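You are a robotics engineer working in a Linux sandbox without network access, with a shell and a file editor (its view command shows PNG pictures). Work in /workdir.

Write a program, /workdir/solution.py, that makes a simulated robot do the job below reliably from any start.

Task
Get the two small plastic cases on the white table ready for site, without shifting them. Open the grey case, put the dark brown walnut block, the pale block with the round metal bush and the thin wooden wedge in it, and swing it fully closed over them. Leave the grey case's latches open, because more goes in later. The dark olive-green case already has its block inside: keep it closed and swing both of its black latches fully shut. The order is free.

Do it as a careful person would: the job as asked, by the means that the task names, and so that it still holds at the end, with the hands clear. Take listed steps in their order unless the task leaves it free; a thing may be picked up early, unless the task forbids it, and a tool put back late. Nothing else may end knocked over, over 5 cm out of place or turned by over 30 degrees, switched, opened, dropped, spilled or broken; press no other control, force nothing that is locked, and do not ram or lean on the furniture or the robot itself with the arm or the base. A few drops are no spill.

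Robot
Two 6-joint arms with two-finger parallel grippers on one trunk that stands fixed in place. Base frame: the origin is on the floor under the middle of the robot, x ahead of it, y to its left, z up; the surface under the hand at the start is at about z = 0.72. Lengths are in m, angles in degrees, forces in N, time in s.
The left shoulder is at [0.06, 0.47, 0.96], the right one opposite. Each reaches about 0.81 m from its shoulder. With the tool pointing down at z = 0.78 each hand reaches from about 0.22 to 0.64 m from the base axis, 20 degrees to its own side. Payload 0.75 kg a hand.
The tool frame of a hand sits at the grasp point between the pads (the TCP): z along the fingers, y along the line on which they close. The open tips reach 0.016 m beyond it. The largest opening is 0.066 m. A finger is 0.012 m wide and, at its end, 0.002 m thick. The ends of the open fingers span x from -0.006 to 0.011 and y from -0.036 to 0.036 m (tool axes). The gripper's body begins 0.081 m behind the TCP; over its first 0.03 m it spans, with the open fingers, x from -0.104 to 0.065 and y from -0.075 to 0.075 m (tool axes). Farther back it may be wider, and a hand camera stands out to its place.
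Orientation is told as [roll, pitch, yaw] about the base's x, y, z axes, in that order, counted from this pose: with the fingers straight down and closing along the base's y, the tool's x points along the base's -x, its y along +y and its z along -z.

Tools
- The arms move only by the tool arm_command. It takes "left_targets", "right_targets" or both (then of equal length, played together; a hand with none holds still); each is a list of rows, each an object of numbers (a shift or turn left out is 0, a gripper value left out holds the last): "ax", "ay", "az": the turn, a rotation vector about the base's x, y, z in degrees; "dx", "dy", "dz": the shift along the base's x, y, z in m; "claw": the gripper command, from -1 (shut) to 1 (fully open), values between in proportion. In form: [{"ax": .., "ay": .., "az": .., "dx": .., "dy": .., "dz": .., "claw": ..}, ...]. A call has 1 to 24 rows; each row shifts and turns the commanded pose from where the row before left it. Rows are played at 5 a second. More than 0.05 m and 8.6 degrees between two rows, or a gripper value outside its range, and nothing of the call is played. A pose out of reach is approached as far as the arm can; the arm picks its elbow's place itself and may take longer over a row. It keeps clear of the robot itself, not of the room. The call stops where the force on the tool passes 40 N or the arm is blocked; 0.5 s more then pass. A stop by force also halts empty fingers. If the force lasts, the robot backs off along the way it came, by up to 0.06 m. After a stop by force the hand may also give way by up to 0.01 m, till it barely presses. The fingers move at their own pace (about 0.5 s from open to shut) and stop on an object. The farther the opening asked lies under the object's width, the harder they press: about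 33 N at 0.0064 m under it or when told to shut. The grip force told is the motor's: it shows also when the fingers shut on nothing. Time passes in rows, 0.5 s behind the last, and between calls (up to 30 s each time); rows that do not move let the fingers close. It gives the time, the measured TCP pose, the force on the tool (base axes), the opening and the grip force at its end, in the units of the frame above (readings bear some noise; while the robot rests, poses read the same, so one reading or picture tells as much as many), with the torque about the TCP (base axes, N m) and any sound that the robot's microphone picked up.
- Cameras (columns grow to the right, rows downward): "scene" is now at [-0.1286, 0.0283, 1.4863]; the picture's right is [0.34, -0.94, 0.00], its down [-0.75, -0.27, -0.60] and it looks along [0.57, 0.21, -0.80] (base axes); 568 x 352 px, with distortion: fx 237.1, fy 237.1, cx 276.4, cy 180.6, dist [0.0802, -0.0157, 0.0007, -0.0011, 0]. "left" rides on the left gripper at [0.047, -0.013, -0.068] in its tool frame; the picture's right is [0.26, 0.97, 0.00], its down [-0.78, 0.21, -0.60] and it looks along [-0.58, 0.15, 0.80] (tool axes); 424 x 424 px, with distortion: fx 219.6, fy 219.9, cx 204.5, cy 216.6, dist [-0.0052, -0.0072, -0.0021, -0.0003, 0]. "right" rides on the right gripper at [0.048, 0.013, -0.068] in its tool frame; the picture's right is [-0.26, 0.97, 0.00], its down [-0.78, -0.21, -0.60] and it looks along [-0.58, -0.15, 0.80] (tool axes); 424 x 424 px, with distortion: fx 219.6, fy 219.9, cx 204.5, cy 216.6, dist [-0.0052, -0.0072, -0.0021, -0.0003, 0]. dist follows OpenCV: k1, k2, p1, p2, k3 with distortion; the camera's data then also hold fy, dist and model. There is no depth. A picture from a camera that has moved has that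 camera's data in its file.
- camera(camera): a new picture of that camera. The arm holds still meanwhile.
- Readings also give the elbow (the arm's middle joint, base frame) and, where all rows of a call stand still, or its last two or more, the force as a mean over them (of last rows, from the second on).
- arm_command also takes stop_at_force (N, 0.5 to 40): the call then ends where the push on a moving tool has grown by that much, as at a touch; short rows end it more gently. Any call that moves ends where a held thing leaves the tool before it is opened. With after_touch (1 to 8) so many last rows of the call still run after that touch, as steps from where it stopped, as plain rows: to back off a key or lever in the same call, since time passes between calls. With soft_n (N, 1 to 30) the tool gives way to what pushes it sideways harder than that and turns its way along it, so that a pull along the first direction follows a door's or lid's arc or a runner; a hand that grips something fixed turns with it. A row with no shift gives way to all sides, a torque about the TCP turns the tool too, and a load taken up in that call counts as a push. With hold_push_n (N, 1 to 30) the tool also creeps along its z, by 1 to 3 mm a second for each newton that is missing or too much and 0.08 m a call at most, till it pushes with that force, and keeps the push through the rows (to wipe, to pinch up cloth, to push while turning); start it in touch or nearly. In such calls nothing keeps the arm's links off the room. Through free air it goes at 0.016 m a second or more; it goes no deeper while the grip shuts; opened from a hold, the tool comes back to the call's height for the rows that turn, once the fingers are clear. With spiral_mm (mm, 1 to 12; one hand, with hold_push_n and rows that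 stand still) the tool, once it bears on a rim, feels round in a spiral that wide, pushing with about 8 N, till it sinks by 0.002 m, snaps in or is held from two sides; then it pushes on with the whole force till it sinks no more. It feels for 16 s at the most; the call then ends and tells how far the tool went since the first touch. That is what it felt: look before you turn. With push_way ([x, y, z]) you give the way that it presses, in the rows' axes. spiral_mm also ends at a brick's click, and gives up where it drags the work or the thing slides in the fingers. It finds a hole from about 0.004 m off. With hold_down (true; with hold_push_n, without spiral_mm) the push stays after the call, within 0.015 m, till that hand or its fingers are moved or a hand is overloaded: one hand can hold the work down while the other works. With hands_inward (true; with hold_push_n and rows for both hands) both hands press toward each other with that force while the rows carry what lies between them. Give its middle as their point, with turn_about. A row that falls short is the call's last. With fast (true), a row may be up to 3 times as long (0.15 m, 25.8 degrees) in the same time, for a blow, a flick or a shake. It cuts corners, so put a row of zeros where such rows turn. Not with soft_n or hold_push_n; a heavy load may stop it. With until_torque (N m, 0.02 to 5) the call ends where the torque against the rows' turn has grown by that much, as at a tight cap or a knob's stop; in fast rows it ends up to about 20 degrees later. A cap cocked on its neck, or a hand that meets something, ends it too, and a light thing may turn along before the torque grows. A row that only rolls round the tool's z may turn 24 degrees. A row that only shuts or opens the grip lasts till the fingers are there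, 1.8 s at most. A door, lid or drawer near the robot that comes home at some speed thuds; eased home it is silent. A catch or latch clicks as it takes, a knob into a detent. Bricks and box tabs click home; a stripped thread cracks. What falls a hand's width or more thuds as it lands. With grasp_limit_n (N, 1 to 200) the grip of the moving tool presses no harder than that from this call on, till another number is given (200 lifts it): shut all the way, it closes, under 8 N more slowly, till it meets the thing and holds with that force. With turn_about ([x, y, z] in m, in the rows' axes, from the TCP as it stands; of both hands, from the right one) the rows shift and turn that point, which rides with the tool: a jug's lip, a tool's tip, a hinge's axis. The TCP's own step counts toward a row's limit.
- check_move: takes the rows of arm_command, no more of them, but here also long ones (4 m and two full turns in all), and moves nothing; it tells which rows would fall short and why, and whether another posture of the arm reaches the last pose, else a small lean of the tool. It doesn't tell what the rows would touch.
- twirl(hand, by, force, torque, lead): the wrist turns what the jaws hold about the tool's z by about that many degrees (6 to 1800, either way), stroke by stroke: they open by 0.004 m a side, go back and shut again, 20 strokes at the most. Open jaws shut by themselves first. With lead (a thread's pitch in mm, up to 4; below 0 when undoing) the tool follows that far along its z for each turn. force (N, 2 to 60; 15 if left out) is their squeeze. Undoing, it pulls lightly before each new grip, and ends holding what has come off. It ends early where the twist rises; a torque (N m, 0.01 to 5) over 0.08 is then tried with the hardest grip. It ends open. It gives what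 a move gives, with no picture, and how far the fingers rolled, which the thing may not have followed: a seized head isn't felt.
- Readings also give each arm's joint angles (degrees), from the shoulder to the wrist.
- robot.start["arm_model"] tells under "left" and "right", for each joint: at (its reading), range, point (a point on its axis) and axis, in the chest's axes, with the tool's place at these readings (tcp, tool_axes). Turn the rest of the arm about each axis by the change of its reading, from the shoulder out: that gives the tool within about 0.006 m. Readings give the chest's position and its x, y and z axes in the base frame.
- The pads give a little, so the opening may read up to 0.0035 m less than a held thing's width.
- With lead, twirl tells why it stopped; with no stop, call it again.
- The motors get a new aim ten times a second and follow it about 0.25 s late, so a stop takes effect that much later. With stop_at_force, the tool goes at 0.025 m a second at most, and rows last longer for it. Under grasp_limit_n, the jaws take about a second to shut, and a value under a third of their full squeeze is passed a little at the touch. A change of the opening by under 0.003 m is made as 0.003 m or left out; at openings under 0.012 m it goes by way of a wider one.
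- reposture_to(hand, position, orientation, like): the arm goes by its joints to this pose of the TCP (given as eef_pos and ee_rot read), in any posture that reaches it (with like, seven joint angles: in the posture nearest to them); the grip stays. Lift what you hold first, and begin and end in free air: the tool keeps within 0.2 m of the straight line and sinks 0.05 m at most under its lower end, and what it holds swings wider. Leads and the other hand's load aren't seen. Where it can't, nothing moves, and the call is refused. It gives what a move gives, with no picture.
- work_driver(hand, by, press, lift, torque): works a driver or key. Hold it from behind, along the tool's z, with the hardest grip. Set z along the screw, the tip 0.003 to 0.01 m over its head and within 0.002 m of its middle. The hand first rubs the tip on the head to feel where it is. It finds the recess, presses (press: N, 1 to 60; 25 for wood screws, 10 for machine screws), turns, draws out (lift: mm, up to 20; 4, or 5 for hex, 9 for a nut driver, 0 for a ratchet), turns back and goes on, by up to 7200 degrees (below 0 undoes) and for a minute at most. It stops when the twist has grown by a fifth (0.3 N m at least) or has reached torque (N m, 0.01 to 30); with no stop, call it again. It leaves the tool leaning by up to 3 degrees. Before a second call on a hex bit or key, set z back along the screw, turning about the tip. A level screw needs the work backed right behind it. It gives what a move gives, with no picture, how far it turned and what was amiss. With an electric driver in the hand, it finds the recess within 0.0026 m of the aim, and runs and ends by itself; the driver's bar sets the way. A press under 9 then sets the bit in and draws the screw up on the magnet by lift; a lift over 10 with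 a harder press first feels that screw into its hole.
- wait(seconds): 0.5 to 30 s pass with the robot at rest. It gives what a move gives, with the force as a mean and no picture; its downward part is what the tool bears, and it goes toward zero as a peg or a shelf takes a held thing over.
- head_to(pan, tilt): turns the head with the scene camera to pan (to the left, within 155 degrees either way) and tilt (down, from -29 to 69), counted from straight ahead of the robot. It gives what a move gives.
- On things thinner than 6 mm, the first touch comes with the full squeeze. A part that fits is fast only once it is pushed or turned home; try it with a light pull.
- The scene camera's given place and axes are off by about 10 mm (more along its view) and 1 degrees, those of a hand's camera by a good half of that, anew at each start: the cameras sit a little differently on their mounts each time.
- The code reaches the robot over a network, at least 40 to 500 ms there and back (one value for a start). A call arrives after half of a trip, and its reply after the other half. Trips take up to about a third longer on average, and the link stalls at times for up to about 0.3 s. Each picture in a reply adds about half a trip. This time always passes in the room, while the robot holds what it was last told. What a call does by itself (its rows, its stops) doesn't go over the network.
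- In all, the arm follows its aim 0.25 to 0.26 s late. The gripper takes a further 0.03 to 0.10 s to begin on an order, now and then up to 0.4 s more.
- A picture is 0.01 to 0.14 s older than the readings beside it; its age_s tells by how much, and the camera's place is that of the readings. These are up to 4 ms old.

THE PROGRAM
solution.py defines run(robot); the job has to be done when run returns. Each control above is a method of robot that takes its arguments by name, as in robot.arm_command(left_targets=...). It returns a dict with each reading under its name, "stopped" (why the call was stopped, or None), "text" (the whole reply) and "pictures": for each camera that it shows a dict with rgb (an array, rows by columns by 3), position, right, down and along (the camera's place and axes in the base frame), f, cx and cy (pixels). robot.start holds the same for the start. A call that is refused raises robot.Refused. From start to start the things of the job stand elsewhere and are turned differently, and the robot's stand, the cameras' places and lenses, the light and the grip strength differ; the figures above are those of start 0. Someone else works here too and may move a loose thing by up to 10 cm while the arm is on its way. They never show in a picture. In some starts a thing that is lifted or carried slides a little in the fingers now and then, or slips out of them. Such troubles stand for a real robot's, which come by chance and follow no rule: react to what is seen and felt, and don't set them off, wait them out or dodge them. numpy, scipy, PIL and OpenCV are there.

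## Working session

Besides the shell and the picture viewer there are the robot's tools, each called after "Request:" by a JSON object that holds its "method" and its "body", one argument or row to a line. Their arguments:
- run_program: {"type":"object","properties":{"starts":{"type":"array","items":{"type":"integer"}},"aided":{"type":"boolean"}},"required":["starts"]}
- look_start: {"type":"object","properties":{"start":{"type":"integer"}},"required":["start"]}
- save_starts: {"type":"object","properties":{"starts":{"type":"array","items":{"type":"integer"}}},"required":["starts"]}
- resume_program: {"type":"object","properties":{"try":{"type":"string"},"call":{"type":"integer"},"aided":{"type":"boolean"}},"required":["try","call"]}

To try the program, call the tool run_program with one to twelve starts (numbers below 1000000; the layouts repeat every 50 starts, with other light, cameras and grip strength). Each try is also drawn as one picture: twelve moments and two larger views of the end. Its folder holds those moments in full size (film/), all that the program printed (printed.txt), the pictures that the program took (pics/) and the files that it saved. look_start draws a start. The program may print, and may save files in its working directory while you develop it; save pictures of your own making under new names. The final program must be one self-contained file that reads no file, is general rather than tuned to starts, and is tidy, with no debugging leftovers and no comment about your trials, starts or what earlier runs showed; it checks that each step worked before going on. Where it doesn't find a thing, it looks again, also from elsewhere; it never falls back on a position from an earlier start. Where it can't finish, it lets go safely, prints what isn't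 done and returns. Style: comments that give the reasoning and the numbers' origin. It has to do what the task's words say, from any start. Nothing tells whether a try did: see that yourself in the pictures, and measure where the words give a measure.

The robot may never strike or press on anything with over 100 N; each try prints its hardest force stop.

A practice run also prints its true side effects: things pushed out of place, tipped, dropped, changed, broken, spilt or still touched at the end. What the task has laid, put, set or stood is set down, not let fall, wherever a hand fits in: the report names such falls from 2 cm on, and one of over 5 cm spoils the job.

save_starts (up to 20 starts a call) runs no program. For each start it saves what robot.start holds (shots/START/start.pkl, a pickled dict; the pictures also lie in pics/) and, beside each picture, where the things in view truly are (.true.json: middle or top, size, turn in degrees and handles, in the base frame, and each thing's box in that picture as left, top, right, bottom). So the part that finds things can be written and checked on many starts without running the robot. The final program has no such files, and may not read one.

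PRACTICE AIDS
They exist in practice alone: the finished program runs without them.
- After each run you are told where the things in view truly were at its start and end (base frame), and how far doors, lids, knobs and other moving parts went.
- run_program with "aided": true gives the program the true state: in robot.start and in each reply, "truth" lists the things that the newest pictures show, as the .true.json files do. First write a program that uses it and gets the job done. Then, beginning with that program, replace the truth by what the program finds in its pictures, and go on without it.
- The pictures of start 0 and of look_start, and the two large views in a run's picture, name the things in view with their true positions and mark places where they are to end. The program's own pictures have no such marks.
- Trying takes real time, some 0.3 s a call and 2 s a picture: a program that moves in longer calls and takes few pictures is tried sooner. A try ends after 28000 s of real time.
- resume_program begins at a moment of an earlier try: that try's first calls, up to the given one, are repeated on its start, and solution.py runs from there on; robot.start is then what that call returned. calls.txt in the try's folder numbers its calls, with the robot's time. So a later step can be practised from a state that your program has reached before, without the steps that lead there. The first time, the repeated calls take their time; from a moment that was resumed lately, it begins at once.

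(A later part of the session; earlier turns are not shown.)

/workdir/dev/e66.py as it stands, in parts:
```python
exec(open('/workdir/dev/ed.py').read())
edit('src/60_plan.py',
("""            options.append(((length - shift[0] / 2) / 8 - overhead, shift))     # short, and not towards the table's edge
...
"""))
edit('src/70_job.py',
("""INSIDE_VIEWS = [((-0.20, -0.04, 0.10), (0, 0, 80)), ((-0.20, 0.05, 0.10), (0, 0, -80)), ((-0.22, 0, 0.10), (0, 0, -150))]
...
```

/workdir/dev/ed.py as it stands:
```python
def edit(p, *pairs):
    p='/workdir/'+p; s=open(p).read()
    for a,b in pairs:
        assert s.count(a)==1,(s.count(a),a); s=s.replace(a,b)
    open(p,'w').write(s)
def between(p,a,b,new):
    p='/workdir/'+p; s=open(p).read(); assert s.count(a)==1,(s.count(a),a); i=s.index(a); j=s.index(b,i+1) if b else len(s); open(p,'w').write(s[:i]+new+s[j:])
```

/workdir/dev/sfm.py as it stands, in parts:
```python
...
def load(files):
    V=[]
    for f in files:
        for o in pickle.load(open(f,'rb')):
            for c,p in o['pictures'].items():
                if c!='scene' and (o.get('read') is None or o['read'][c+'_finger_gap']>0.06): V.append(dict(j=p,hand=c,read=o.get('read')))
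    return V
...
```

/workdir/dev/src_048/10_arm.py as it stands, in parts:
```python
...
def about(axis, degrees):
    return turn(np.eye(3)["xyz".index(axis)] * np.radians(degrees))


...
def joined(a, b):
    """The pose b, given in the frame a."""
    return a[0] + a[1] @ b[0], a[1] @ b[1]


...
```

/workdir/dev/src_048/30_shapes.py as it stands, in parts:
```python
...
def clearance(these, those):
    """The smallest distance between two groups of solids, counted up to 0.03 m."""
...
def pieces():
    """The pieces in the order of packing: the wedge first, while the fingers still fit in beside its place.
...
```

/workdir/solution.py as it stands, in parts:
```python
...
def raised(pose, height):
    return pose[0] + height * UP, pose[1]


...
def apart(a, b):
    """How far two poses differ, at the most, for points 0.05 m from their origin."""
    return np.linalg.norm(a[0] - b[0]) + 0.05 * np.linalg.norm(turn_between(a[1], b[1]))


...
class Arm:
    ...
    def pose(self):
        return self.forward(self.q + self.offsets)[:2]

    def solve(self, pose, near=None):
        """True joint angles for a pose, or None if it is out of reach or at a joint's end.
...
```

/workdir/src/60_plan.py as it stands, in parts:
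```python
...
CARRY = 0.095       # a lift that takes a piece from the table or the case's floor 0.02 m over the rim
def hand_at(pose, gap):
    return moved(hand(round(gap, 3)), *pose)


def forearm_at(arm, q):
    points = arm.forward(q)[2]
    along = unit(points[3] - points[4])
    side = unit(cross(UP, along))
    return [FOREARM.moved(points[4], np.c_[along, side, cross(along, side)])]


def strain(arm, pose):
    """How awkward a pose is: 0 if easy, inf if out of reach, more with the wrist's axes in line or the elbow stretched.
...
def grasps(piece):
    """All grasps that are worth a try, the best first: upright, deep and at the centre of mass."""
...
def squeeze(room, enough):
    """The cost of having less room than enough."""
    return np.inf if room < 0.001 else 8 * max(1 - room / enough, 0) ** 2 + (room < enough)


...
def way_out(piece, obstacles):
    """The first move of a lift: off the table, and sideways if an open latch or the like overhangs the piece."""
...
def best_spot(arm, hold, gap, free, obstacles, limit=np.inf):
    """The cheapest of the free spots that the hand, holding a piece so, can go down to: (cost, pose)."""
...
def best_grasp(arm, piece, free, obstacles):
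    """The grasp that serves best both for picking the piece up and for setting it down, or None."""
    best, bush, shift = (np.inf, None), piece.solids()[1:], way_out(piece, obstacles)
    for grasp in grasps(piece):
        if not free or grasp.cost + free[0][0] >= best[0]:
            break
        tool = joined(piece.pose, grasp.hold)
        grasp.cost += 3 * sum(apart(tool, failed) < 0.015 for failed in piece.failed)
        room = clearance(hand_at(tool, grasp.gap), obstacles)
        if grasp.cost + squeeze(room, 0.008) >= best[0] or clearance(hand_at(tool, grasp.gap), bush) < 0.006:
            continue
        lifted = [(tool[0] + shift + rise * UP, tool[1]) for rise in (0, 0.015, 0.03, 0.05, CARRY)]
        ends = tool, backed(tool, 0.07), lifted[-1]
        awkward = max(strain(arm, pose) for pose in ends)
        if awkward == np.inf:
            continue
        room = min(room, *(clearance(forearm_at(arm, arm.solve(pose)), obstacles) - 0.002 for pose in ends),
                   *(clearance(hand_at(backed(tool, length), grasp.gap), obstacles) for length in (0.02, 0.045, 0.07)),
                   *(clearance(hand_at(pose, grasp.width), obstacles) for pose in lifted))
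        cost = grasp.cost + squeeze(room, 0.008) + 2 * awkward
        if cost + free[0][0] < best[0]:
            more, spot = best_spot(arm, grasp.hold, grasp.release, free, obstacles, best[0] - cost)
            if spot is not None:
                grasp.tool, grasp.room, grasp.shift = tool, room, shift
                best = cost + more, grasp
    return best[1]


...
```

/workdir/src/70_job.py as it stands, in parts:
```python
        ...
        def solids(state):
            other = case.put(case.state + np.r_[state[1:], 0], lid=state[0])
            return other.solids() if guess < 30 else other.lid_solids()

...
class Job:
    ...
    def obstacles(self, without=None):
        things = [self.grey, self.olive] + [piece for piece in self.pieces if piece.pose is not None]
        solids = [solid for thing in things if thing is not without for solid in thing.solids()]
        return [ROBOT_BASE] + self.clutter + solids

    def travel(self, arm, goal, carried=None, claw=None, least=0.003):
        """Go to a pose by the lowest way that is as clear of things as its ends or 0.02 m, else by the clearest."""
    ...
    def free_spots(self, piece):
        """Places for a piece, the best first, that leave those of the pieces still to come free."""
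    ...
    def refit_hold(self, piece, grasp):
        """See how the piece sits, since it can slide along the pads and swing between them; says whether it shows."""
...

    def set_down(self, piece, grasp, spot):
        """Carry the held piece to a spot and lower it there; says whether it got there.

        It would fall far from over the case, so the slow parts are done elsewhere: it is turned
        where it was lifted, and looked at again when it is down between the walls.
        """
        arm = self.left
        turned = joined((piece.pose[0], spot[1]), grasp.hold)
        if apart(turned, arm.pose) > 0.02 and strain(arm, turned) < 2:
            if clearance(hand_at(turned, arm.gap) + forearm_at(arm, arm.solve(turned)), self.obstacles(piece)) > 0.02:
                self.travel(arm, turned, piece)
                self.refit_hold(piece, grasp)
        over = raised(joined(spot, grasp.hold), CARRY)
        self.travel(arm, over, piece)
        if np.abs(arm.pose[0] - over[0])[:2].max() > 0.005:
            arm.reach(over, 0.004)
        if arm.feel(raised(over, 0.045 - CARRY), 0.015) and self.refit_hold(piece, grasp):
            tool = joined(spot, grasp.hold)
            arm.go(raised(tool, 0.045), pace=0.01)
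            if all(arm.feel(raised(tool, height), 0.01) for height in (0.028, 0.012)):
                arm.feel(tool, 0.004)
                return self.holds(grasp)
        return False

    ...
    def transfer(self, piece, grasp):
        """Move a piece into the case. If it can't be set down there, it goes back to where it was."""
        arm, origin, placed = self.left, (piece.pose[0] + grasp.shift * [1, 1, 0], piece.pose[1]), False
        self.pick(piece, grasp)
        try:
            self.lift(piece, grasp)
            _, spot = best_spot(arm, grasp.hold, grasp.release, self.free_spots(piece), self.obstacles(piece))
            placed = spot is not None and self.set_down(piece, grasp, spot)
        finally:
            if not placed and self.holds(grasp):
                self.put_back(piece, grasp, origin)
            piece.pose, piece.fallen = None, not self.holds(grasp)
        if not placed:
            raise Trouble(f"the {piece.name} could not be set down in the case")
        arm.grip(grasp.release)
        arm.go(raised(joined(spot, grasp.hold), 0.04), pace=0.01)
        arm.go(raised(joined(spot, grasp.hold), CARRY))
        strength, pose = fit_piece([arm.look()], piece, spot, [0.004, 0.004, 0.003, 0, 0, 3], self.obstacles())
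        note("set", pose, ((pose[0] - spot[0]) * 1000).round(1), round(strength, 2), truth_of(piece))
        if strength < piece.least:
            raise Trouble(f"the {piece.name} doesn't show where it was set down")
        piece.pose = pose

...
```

View /workdir/dev/m1.png

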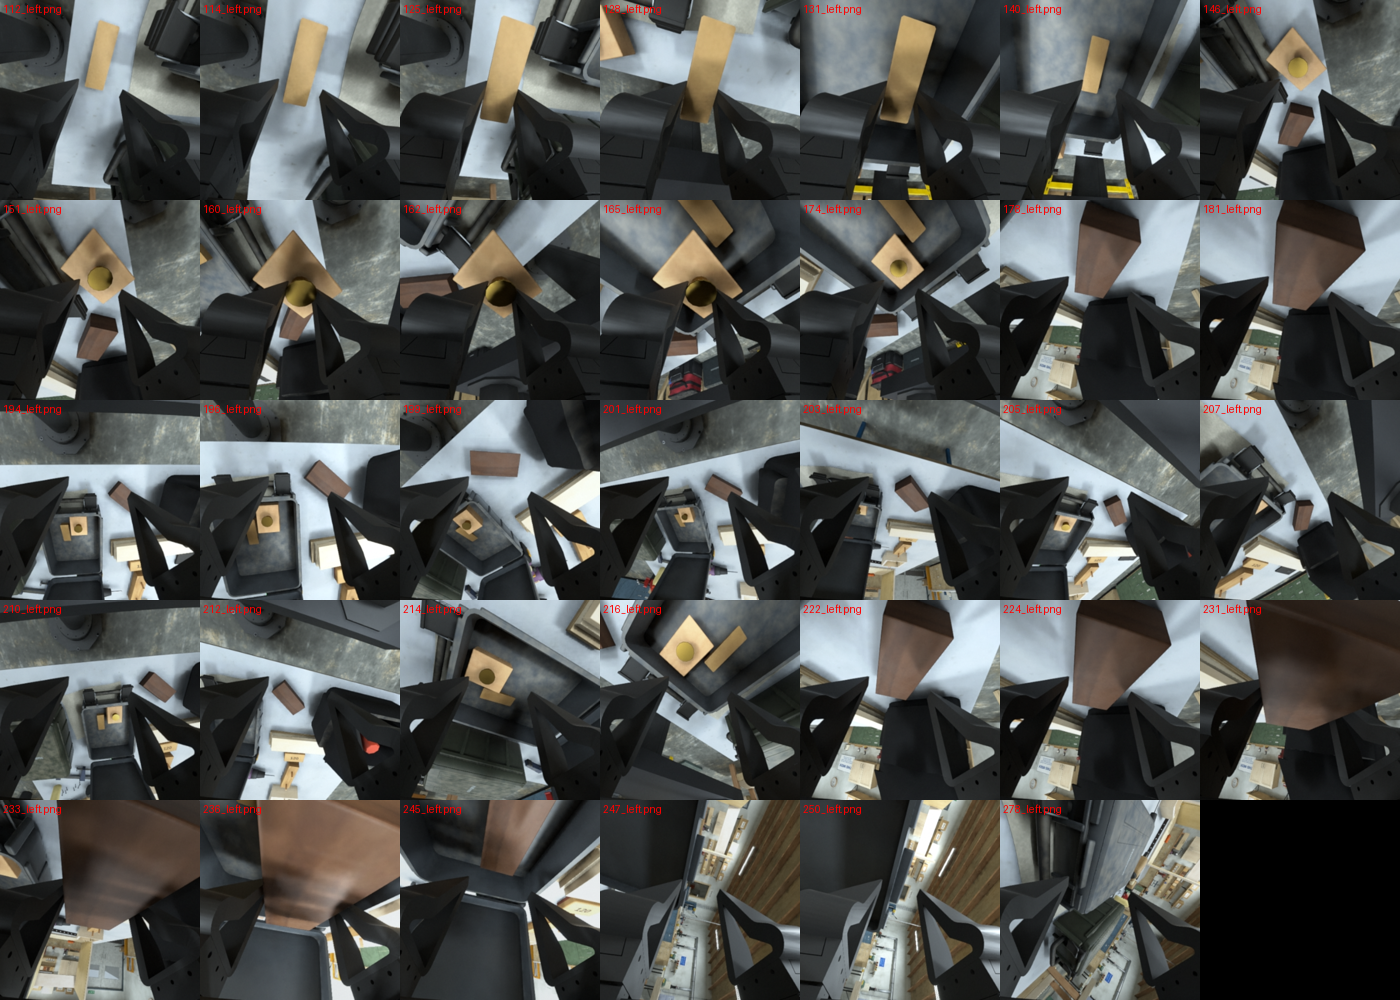

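View /workdir/dev/m2.png

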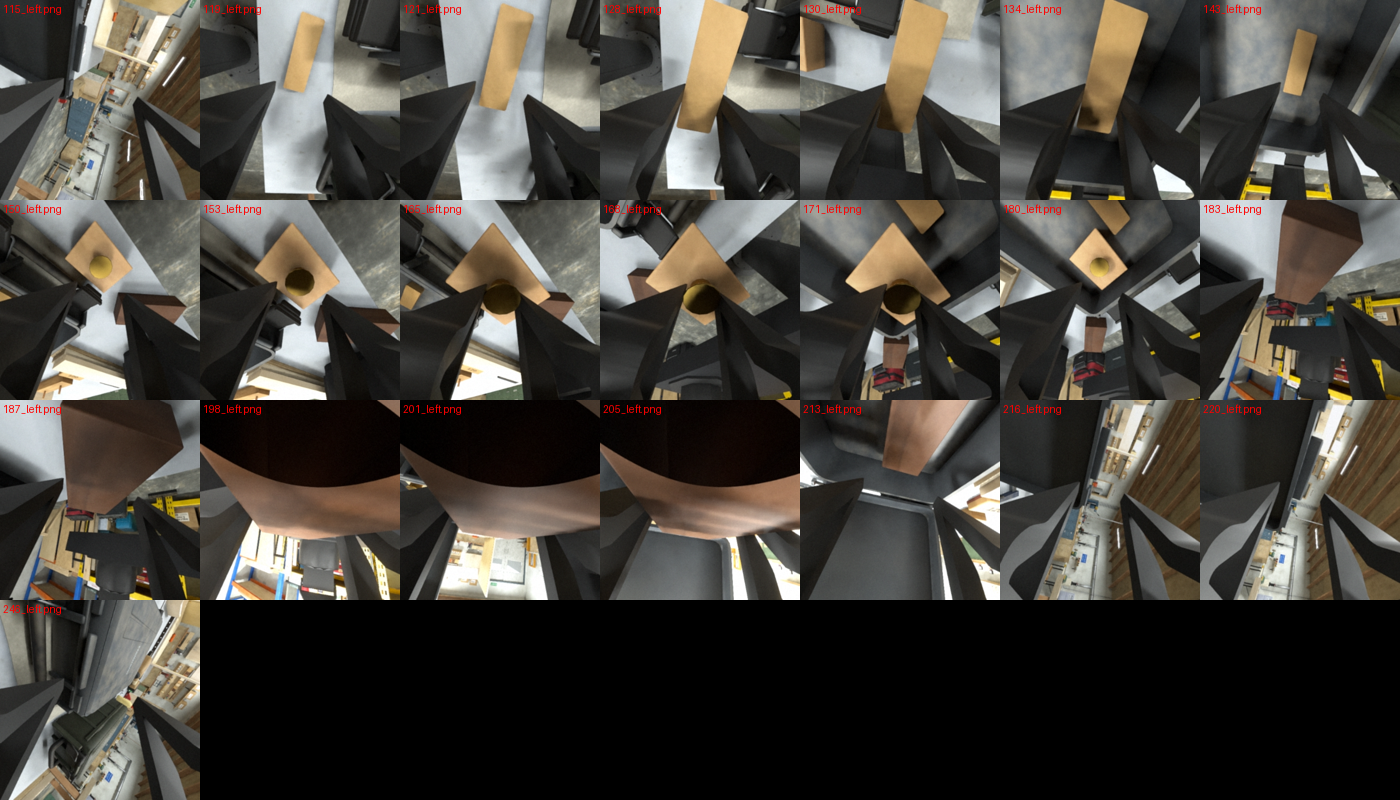

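View /workdir/dev/m3.png

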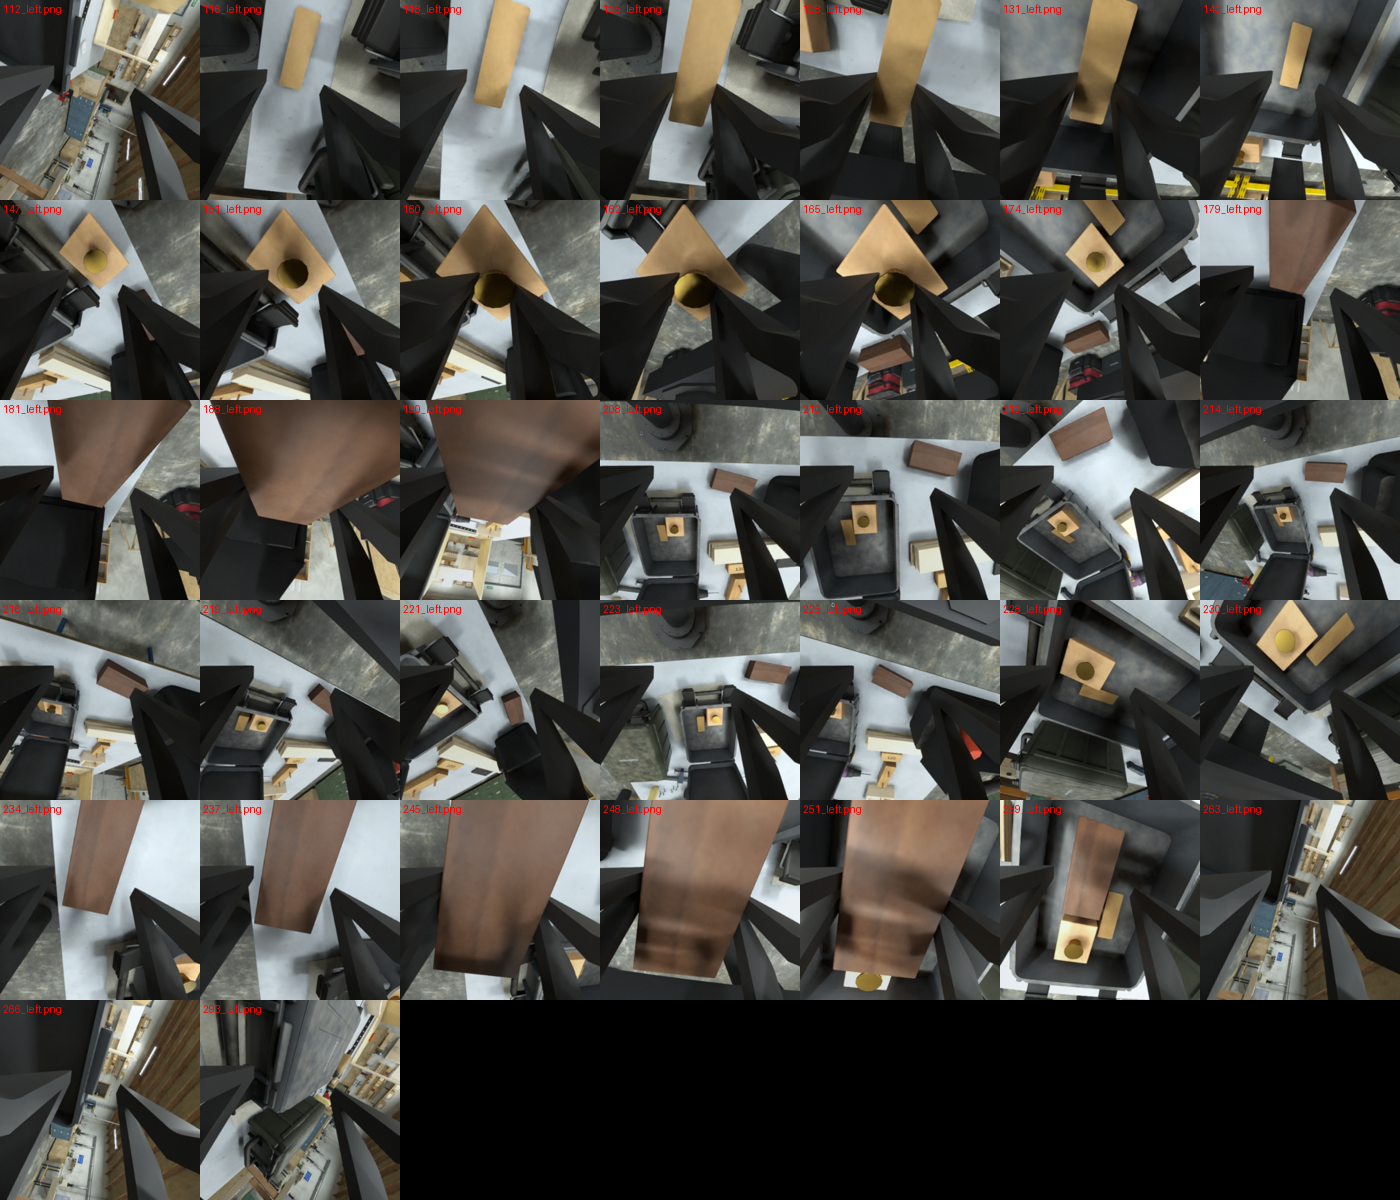

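View /workdir/dev/m4.png

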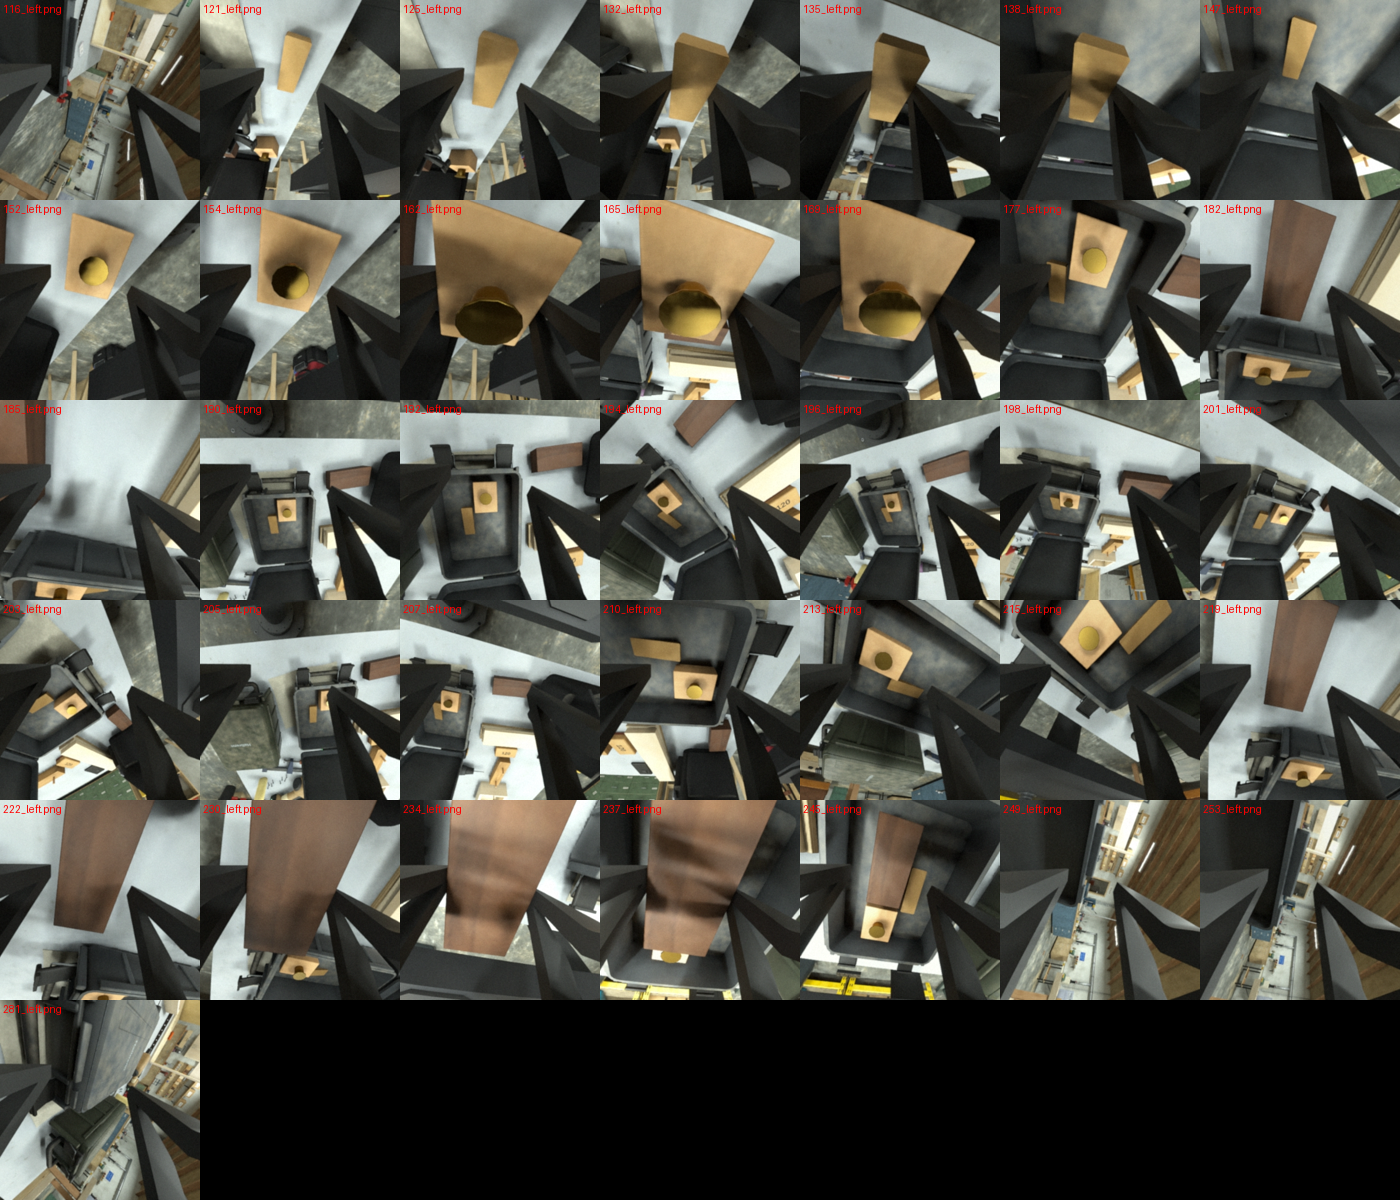

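```bash
cd /workdir && cat > dev/t66.py <<'EOF'
import sys; sys.path.insert(0,'/workdir')
import numpy as np, solution as S
for p in S.pieces():
    for rest in (np.eye(3), S.about('x',90)):
        p.pose=(np.zeros(3),rest)
        bad=[]
        gs=S.grasps(p)
        for g in gs:
            tool=S.joined(p.pose,g.hold)
            c=S.clearance(S.hand_at(tool,g.gap)[2:],p.solids()[:1])
            if c<0.004: bad.append((round(g.cost,1),round(c*1000),round(np.degrees(np.arccos(-tool[1][2,2])))))
        print(p.name,len(gs),len(bad),bad[:14])
EOF
python3 dev/t66.py; python3 - <<'EOF'
import json
for n in (183,187,198,201):
    j=json.load(open(f'/workdir/runs/049_start1043/pics/{n}_left.json')); print(n,j['position'],j['along'])
EOF
```

```text
wedge 126 0 []
wedge 126 0 []
bushed block 336 0 []
bushed block 324 0 []
walnut block 612 24 [(np.float64(2.1), 3, 40), (np.float64(2.1), 3, 40), (np.float64(2.6), -1, 40), (np.float64(2.6), -1, 40), (np.float64(3.2), -5, 40), (np.float64(3.2), -5, 40), (np.float64(4.0), -5, 40), (np.float64(4.0), -5, 40), (np.float64(4.2), 3, 40), (np.float64(4.2), 3, 40), (np.float64(5.0), -7, 40), (np.float64(5.0), -7, 40), (np.float64(5.0), 3, 40), (np.float64(5.0), 3, 40)]
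walnut block 612 24 [(np.float64(2.1), 3, 40), (np.float64(2.1), 3, 40), (np.float64(2.6), -1, 40), (np.float64(2.6), -1, 40), (np.float64(3.2), -5, 40), (np.float64(3.2), -5, 40), (np.float64(4.0), -5, 40), (np.float64(4.0), -5, 40), (np.float64(4.2), 3, 40), (np.float64(4.2), 3, 40), (np.float64(5.0), -7, 40), (np.float64(5.0), -7, 40), (np.float64(5.0), 3, 40), (np.float64(5.0), 3, 40)]
183 [0.4362, 0.2781, 0.8379] [-0.7091, 0.5767, -0.4056]
187 [0.4229, 0.2853, 0.8137] [-0.7106, 0.579, -0.3998]
198 [0.4084, 0.2992, 0.8689] [-0.7156, 0.5758, -0.3953]
201 [0.2791, 0.3294, 0.8706] [0.9052, 0.1441, -0.3997]
```

```bash
cd /workdir && sed -n 800,1045p solution.py
```

```text
        arm.offsets *= good
    return good


# ---------------------------------------------------------------- fitting shapes to pictures

def visible_edges(view, solids, others):
    """Which of the solids' edge points show in a view, and which of these lie on an outline."""
    points, ways = np.vstack([s.points for s in solids]), np.vstack([s.ways for s in solids])
    facing = np.einsum("nkj,nj->nk", ways[:, 1:], view.place - points) > 0
    outline = facing[:, 0] != facing[:, 1]
    crease = facing.all(1) & ((ways[:, 1] * ways[:, 2]).sum(1) < 0.5)
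    shown = (outline | crease) & view.sees(points)
    for solid in solids + others:
        shown[shown] = ~solid.hides(points[shown], view.place)
    return shown, outline


def all_points(solids):
    return np.vstack([solid.points for solid in solids])


def edge_probes(view, solids, others):
    """For the edge points that show: index, pixel, the way out across the edge, weight, and whether on an outline."""
    shown, outline = visible_edges(view, solids, others)
    index = np.flatnonzero(shown)
    points, ways = all_points(solids)[index], np.vstack([s.ways for s in solids])[index]
    pixels = view.project(points)
    along = view.project(points + 0.005 * ways[:, 0]) - pixels
    across = unit(along)[:, ::-1] * [1, -1]
    outward = view.project(points + 0.001 * (ways[:, 1] + ways[:, 2])) - pixels
    across[(across * outward).sum(1) < 0] *= -1
    # An edge that is far off or seen end-on tells less, and a crease is fainter than an outline.
    weight = np.minimum(np.linalg.norm(along, axis=1) / 5, 1) * np.where(outline[index], 1, 0.5)
    return index, pixels, across, weight, outline[index]


def edge_profiles(view, probes, reach, colour):
    """How much like an edge the picture is at each half pixel on a line across each edge point (0 to 1)."""
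    _, pixels, across, _, outline = probes
    line = pixels[:, None] + across[:, None] * np.arange(-reach - 1, reach + 1.1, 0.5)[:, None]
    along = 1.5 * across[:, None, ::-1] * [1, -1]
    # Taking the mean along the edge first weakens grain, and edges that run another way.
    values = sum(sample(view.image, line + k * along) for k in (-1, 0, 1)) / 3
    step = np.linalg.norm(values[:, 4:] - values[:, :-4], axis=-1)
    peak = np.maximum(step - gaussian_filter1d(step, 5, axis=1, mode="nearest"), 0)
    profiles = peak / (peak + 0.04)
    if colour:                          # it has to lie inside the edge, and to end at an outline
        inner, outer = (sample(view.tint(colour), line[:, 2:-2] + k * across[:, None]) for k in (-2.5, 2.5))
        profiles *= inner * (1 - 0.6 * outer * outline[:, None])
    return profiles


def fit(views, shape, guess, spread, others=(), colour=None):
    """The state near the guess at which the edges of shape(state) lie best on the pictures' edges.

    spread tells for each number of the state how far off it may be. Returns the state and the
    mean edge strength along the shape there, which is low when the thing isn't there.
    """
    state, spread, chance = np.array(guess, float), np.array(spread, float), np.random.default_rng(0)
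    for scale in (1, 0.3):
        solids = shape(state)
        nudged = [all_points(shape(state + step)) for step in np.diag(0.05 * spread)]
        probes = [edge_probes(view, solids, list(others)) for view in views]
        weights = np.concatenate([probe[3] for probe in probes])
        if weights.sum() < 5:
            return state, 0.0
        # To first order a change of the state slides each point along its line across the edge.
        slopes = np.vstack([np.transpose([((view.project(p[index]) - pixels) * across).sum(1) / 0.05 for p in nudged])
                            for view, (index, pixels, across, *_) in zip(views, probes)])
        swing = np.linalg.norm(slopes, axis=1)
        reach = int(np.clip(2.5 * scale * np.percentile(swing, 80), 5, 50))
        profiles = np.vstack([edge_profiles(view, probe, reach, colour) for view, probe in zip(views, probes)])
        rows = np.arange(len(profiles))
        # Cross-entropy search: draw changes, keep the best, and narrow the draw and the blur together.
        change, cloud = np.zeros(len(state)), np.eye(len(state)) * scale ** 2
        for _ in range(7):
            blur = np.sqrt(np.median(((slopes @ cloud) * slopes).sum(1)))
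            table = gaussian_filter1d(profiles, 0.5 + 0.4 * blur, axis=1, mode="constant")
            trials = chance.multivariate_normal(change, cloud, 400)
            cells = np.rint(2 * (trials @ slopes.T + reach)).astype(int).clip(0, 4 * reach)
            doubt = (((state - guess) / spread + trials) ** 2).sum(1)
            best = trials[np.argsort(-(table[rows, cells] @ weights) * (1 - 0.01 * doubt))[:16]]
            change, cloud = best.mean(0), 0.15 * cloud + np.atleast_2d(np.cov(best.T))
        state = state + change * spread
    cells = np.rint(2 * (slopes @ change + reach)).astype(int).clip(2, 4 * reach - 2)
    strength = np.max([profiles[rows, cells + k] for k in range(-2, 3)], axis=0)
    return state, strength @ weights / (weights.sum() + 8) / views[0].arm.clarity      # a few points alone prove little


def top_view(views, xs, ys, z, picture=lambda view: view.image, others=()):
    """The mean of the views, laid on a grid at the height z: what lies at that height is sharp in it.

    A view doesn't count where one of the others is in its way.
    """
    grid = np.stack([*np.meshgrid(xs, ys, indexing="ij"), np.full((len(xs), len(ys)), z)], -1)
    values = [sample(picture(view), view.project(grid)).reshape(*grid.shape[:2], -1) for view in views]
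    total, weights, lit = 0, 1e-3, np.max(values, axis=(0, 3)) > 0.5
    for view, value in zip(views, values):
        shown, steep = view.sees(grid), -unit(grid - view.place)[..., 2]
        for solid in others:
            shown[lit & shown] = ~solid.hides(grid[lit & shown], view.place)
        weight = (shown * np.maximum(steep - 0.3, 0))[..., None]
        total, weights = total + weight * value, weights + weight
    return (total / weights).astype(np.float32)


def case_guesses(views, case, count=8):
    """Likely states of a shut case, from the outline of its lid anywhere within the arms' reach."""
    cell, z = 0.004, TABLE + case.depth
    xs, ys = np.arange(0.25, 0.95, cell), np.arange(-0.55, 0.65, cell)
    top = cv2.GaussianBlur(top_view(views, xs, ys, z + 0.025), (0, 0), 1)
    slope = np.stack(np.gradient(top, axis=(0, 1)))
    # The straight parts of the lid's top edge, about its middle, which lies 0.1435 m before the hinge.
    sides = [((x, y), 0) for x in (-0.133, 0.133) for y in np.arange(-0.08, 0.081, 0.004)]
    sides += [((x, y), 1) for y in (-0.102, 0.102) for x in np.arange(-0.112, 0.113, 0.004)]
    yaws, scores = np.arange(-45, 46, 3), []
    for yaw in yaws:
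        axes, score = about("z", yaw)[:2, :2], 0
        for way in (0, 1):
            step = np.linalg.norm(np.tensordot(axes[:, way], slope, 1), axis=-1).astype(np.float32)
            outline = np.zeros((91, 91), np.float32)
            for point in (p for p, w in sides if w == way):
                outline[tuple(np.rint(45 + axes @ point / cell).astype(int))] = 1
            score = score + cv2.filter2D(step / (step + 0.02), -1, outline, borderType=cv2.BORDER_CONSTANT)
        scores.append(score)
    scores, guesses = np.array(scores), []
    for _ in range(count):
        k, i, j = np.unravel_index(scores.argmax(), scores.shape)
        guesses.append(np.r_[np.array([xs[i], ys[j], z]) + about("z", yaws[k]) @ [0.1435, 0, 0], yaws[k]])
        scores[:, max(i - 4, 0):i + 5, max(j - 4, 0):j + 5] = 0
    return guesses


def strongest(fits):
    return max(fits, key=lambda found: found[0], default=(0.0, None))


def fit_piece(views, piece, pose, spread, others):
    """Fit a piece's pose; spread holds how far it may be off along x, y, z (m) and about them (degrees)."""
    def posed(state):
        return pose[0] + state[:3], turn(np.radians(state[3:])) @ pose[1]

    state, strength = fit(views, lambda state: piece.solids(posed(state)), np.zeros(6),
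                          np.maximum(spread, 1e-6), others, piece.colour)
    pose = posed(state)
    solids = piece.solids(pose)
    if (clearance(solids[:1], others) < -0.008 or any(solid.distance(pose[0]) < 0 for solid in others)
            or all_corners(solids)[:, 2].min() < TABLE - 0.008):
        strength = 0.0                  # it would lie within another thing, whose edges it has borrowed, or the table
    return strength, pose


def piece_guesses(views, piece, others, rests, rise, count):
    """Likely poses of a piece that rests in one of these ways so high over the table, from patches of its colour."""
    cell = 0.004
    xs, ys = np.arange(0.18, 0.78, cell), np.arange(-0.3, 0.7, cell)
    spots = np.stack(np.meshgrid(*[np.arange(-24, 25) * cell] * 2, indexing="ij"), -1)
    guesses = []
    for rest in rests:
        half = np.abs(rest @ piece.size) / 2
        z = TABLE + rise + half[2]
        top = top_view(views, xs, ys, z, lambda view: view.tint(piece.colour), others)
        yaws, scores = np.arange(0, 180, 10), []
        for yaw in yaws:
            outside = (np.abs(spots @ about("z", yaw)[:2, :2]) - half[:2]).max(-1)
            inner, border = outside < 0, (outside > 0.004) & (outside < 0.024)
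            scores.append(cv2.filter2D(top, -1, (inner / inner.sum() - border / border.sum()).astype(np.float32)))
        scores = np.array(scores)
        for _ in range(count):
            k, i, j = np.unravel_index(scores.argmax(), scores.shape)
            if scores[k, i, j] > 0.2:
                place = np.array([xs[i], ys[j], z])
                guesses += [(place, about("z", yaws[k]) @ rest @ twin) for twin in piece.twins(rest)]
            scores[:, max(i - 8, 0):i + 9, max(j - 8, 0):j + 9] = 0
    return guesses


def find_piece(views, piece, others, within=None):
    """The edge strength and the pose of a piece that lies level; if need be, only so near its last pose."""
    rise = 0.003                        # midway between the table and the case's floor
    return strongest(fit_piece(views, piece, guess, [0.008, 0.008, 0.003, 0, 0, 8], others)
                     for guess in piece_guesses(views, piece, others, [np.eye(3), about("x", 90)], rise, 3)
                     if within is None or np.linalg.norm(guess[0] - piece.pose[0]) < within)


def find_tumbled(views, piece, others):
    """Like find_piece, for one that may also stand on end, lean on something or lie on top of it."""
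    rests, fits = [np.eye(3), about("x", 90)], []
    if piece.name == "bushed block":
        rests += [about("y", 90), about("x", 180)]
    rises = (0.01, 0.04, 0.074)         # on the table or the case's floor, on a block, on the rim
    for place, axes in (guess for rise in rises for guess in piece_guesses(views, piece, others, rests, rise, 2)):
        leans = [np.zeros(3)] + [angle * way for way in axes.T if abs(way[2]) < 0.5 for angle in np.radians([-25, 25])]
        for lean in leans:
            fits.append(fit_piece(views[::2], piece, (place, turn(lean) @ axes), [0.01] * 3 + [10] * 3, others))
    fits = [fit_piece(views, piece, pose, [0.004] * 3 + [4] * 3, others)
            for _, pose in sorted(fits, key=lambda found: -found[0])[:6]]
    # The freedom to lean makes any fit a little stronger, so a level one wins a near tie.
    return strongest([find_piece(views, piece, others)] + [(strength - 0.03, pose) for strength, pose in fits])


def follow_piece(views, piece, others):
    """Like find_piece, for near views of a piece that may have been moved by up to 0.1 m from its last pose.

    Its long edges fit as well when it has been pushed lengthwise, so those places are tried too.
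    """
    place, axes = piece.pose
    fits = [fit_piece(views, piece, (place + shift * axes[:, 0], axes), [0.005, 0.005, 0.002, 0, 0, 3], others)
            for shift in np.arange(-6, 7) * 0.016]
    fits.append(find_piece(views, piece, others, 0.12))
    # In a near tie it is more likely to be where it was.
    strength, pose = max(fits, key=lambda found: found[0] + 0.04 * (found[0] and apart(found[1], piece.pose) < 0.012))
    return fit_piece(views, piece, pose, [0.002, 0.002, 0.002, 0, 0, 1.5], others) if strength else (0.0, None)


def table_edge(views, case):
    """The x at which the table begins before a case: the sharpest step from the floor's grey to its white."""
    xs = np.arange(0.19, case.at([-0.35, 0, 0])[0], 0.002)
    light = np.median(top_view(views, xs, case.state[1] + np.arange(-0.3, 0.1, 0.005), TABLE).mean(2), 1)
    return xs[2 + np.argmax(light[4:] - light[:-4])]


def tall_things(views, cases):
    """Solids over the wide black patches on the table, such as the tool tote, up to 0.34 m high."""
    cell = 0.005
    xs, ys = np.arange(0.24, 0.8, cell), np.arange(-0.5, 0.85, cell)
    black = top_view(views, xs, ys, TABLE, lambda view: view.tint("black"))[..., 0] > 0.9
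    grid = np.stack([*np.meshgrid(xs, ys, indexing="ij"), np.full(black.shape, TABLE + 0.04)], -1)
    for case in cases:
        black &= case.body[0].moved(*case.frame).distance(grid) > 0.06
    count, labels = cv2.connectedComponents(cv2.morphologyEx(black.astype(np.uint8), cv2.MORPH_OPEN, np.ones((11, 11))))
    solids = []
    for label in range(1, count):
        outline = cv2.approxPolyDP(cv2.convexHull(np.argwhere(labels == label).astype(np.int32)), 1, True)[:, 0]
        solids.append(Solid([[xs[i], ys[j], z] for i, j in outline for z in (TABLE, TABLE + 0.34)], 0.01))
    return solids


# ---------------------------------------------------------------- planning

# Choices are weighed by costs that add up: 1 is a slight drawback, 4 and more a last resort.
CARRY = 0.095       # a lift that takes a piece from the table or the case's floor 0.02 m over the rim


def hand_at(pose, gap):
```

```bash
cd /workdir && cp solution.py dev/final_049.py && cp -r src dev/src_049 && cat > dev/e67.py <<'EOF'
exec(open('/workdir/dev/ed.py').read())
edit('src/60_plan.py',
("""    best, bush, shift = (np.inf, None), piece.solids()[1:], way_out(piece, obstacles)
""","""    best, (body, *bush), shift = (np.inf, None), piece.solids(), way_out(piece, obstacles)
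"""),
("""        room = clearance(hand_at(tool, grasp.gap), obstacles)
        if grasp.cost + squeeze(room, 0.008) >= best[0] or clearance(hand_at(tool, grasp.gap), bush) < 0.006:
            continue
""","""        opened = hand_at(tool, grasp.gap)
        room = clearance(opened, obstacles)
        if grasp.cost + squeeze(room, 0.008) >= best[0]:
            continue
        if min(clearance(opened, bush), clearance(opened[2:], [body])) < 0.006:
            continue                            # a finger would meet the bush, or the camera a long block's end
"""))
between('src/70_job.py',"    def set_down(self, piece, grasp, spot):","        over = raised(joined(spot, grasp.hold), CARRY)",
'''    def line_up(self, piece, grasp):
        """Choose the held piece's spot (None if there is none), and turn it to suit where it was lifted.

        From over the case it would fall on the rim or on the others, so it spends little time there.
        """
        def spot_now():
            return best_spot(arm, grasp.hold, grasp.release, self.free_spots(piece), self.obstacles(piece))[1]

        arm = self.left
        spot = spot_now()
        if spot is None:
            return None
        turned = joined((piece.pose[0], spot[1]), grasp.hold)
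        if apart(turned, arm.pose) > 0.02 and strain(arm, turned) < 2:
            if clearance(hand_at(turned, arm.gap) + forearm_at(arm, arm.solve(turned)), self.obstacles(piece)) > 0.02:
                self.travel(arm, turned, piece)
                self.refit_hold(piece, grasp)
                return spot_now()       # if it has slid meanwhile, another spot may suit the hand better
        return spot

    def set_down(self, piece, grasp, spot):
        """Carry the held piece to a spot, look at it again between the walls, and lower it; says whether that went."""
        arm = self.left
''')
edit('src/70_job.py',
("""            _, spot = best_spot(arm, grasp.hold, grasp.release, self.free_spots(piece), self.obstacles(piece))
            placed""","""            spot = self.line_up(piece, grasp)
            placed"""))
EOF
python3 dev/e67.py && python3 dev/final.py && diff dev/final_049.py solution.py
```

```text
1828 lines
1182c1182
<     best, bush, shift = (np.inf, None), piece.solids()[1:], way_out(piece, obstacles)
---
>     best, (body, *bush), shift = (np.inf, None), piece.solids(), way_out(piece, obstacles)
1188,1189c1188,1190
<         room = clearance(hand_at(tool, grasp.gap), obstacles)
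<         if grasp.cost + squeeze(room, 0.008) >= best[0] or clearance(hand_at(tool, grasp.gap), bush) < 0.006:
---
>         opened = hand_at(tool, grasp.gap)
>         room = clearance(opened, obstacles)
>         if grasp.cost + squeeze(room, 0.008) >= best[0]:
1190a1192,1193
>         if min(clearance(opened, bush), clearance(opened[2:], [body])) < 0.006:
>             continue                            # a finger would meet the bush, or the camera a long block's end
1687,1688c1690,1691
<     def set_down(self, piece, grasp, spot):
<         """Carry the held piece to a spot and lower it there; says whether it got there.
---
>     def line_up(self, piece, grasp):
>         """Choose the held piece's spot (None if there is none), and turn it to suit where it was lifted.
1690,1691c1693
<         It would fall far from over the case, so the slow parts are done elsewhere: it is turned
<         where it was lifted, and looked at again when it is down between the walls.
---
>         From over the case it would fall on the rim or on the others, so it spends little time there.
1692a1695,1697
>         def spot_now():
>             return best_spot(arm, grasp.hold, grasp.release, self.free_spots(piece), self.obstacles(piece))[1]
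> 
1693a1699,1701
>         spot = spot_now()
>         if spot is None:
>             return None
1698a1707,1712
>                 return spot_now()       # if it has slid meanwhile, another spot may suit the hand better
>         return spot
> 
>     def set_down(self, piece, grasp, spot):
>         """Carry the held piece to a spot, look at it again between the walls, and lower it; says whether that went."""
>         arm = self.left
1744c1758
<             _, spot = best_spot(arm, grasp.hold, grasp.release, self.free_spots(piece), self.obstacles(piece))
---
>             spot = self.line_up(piece, grasp)
```

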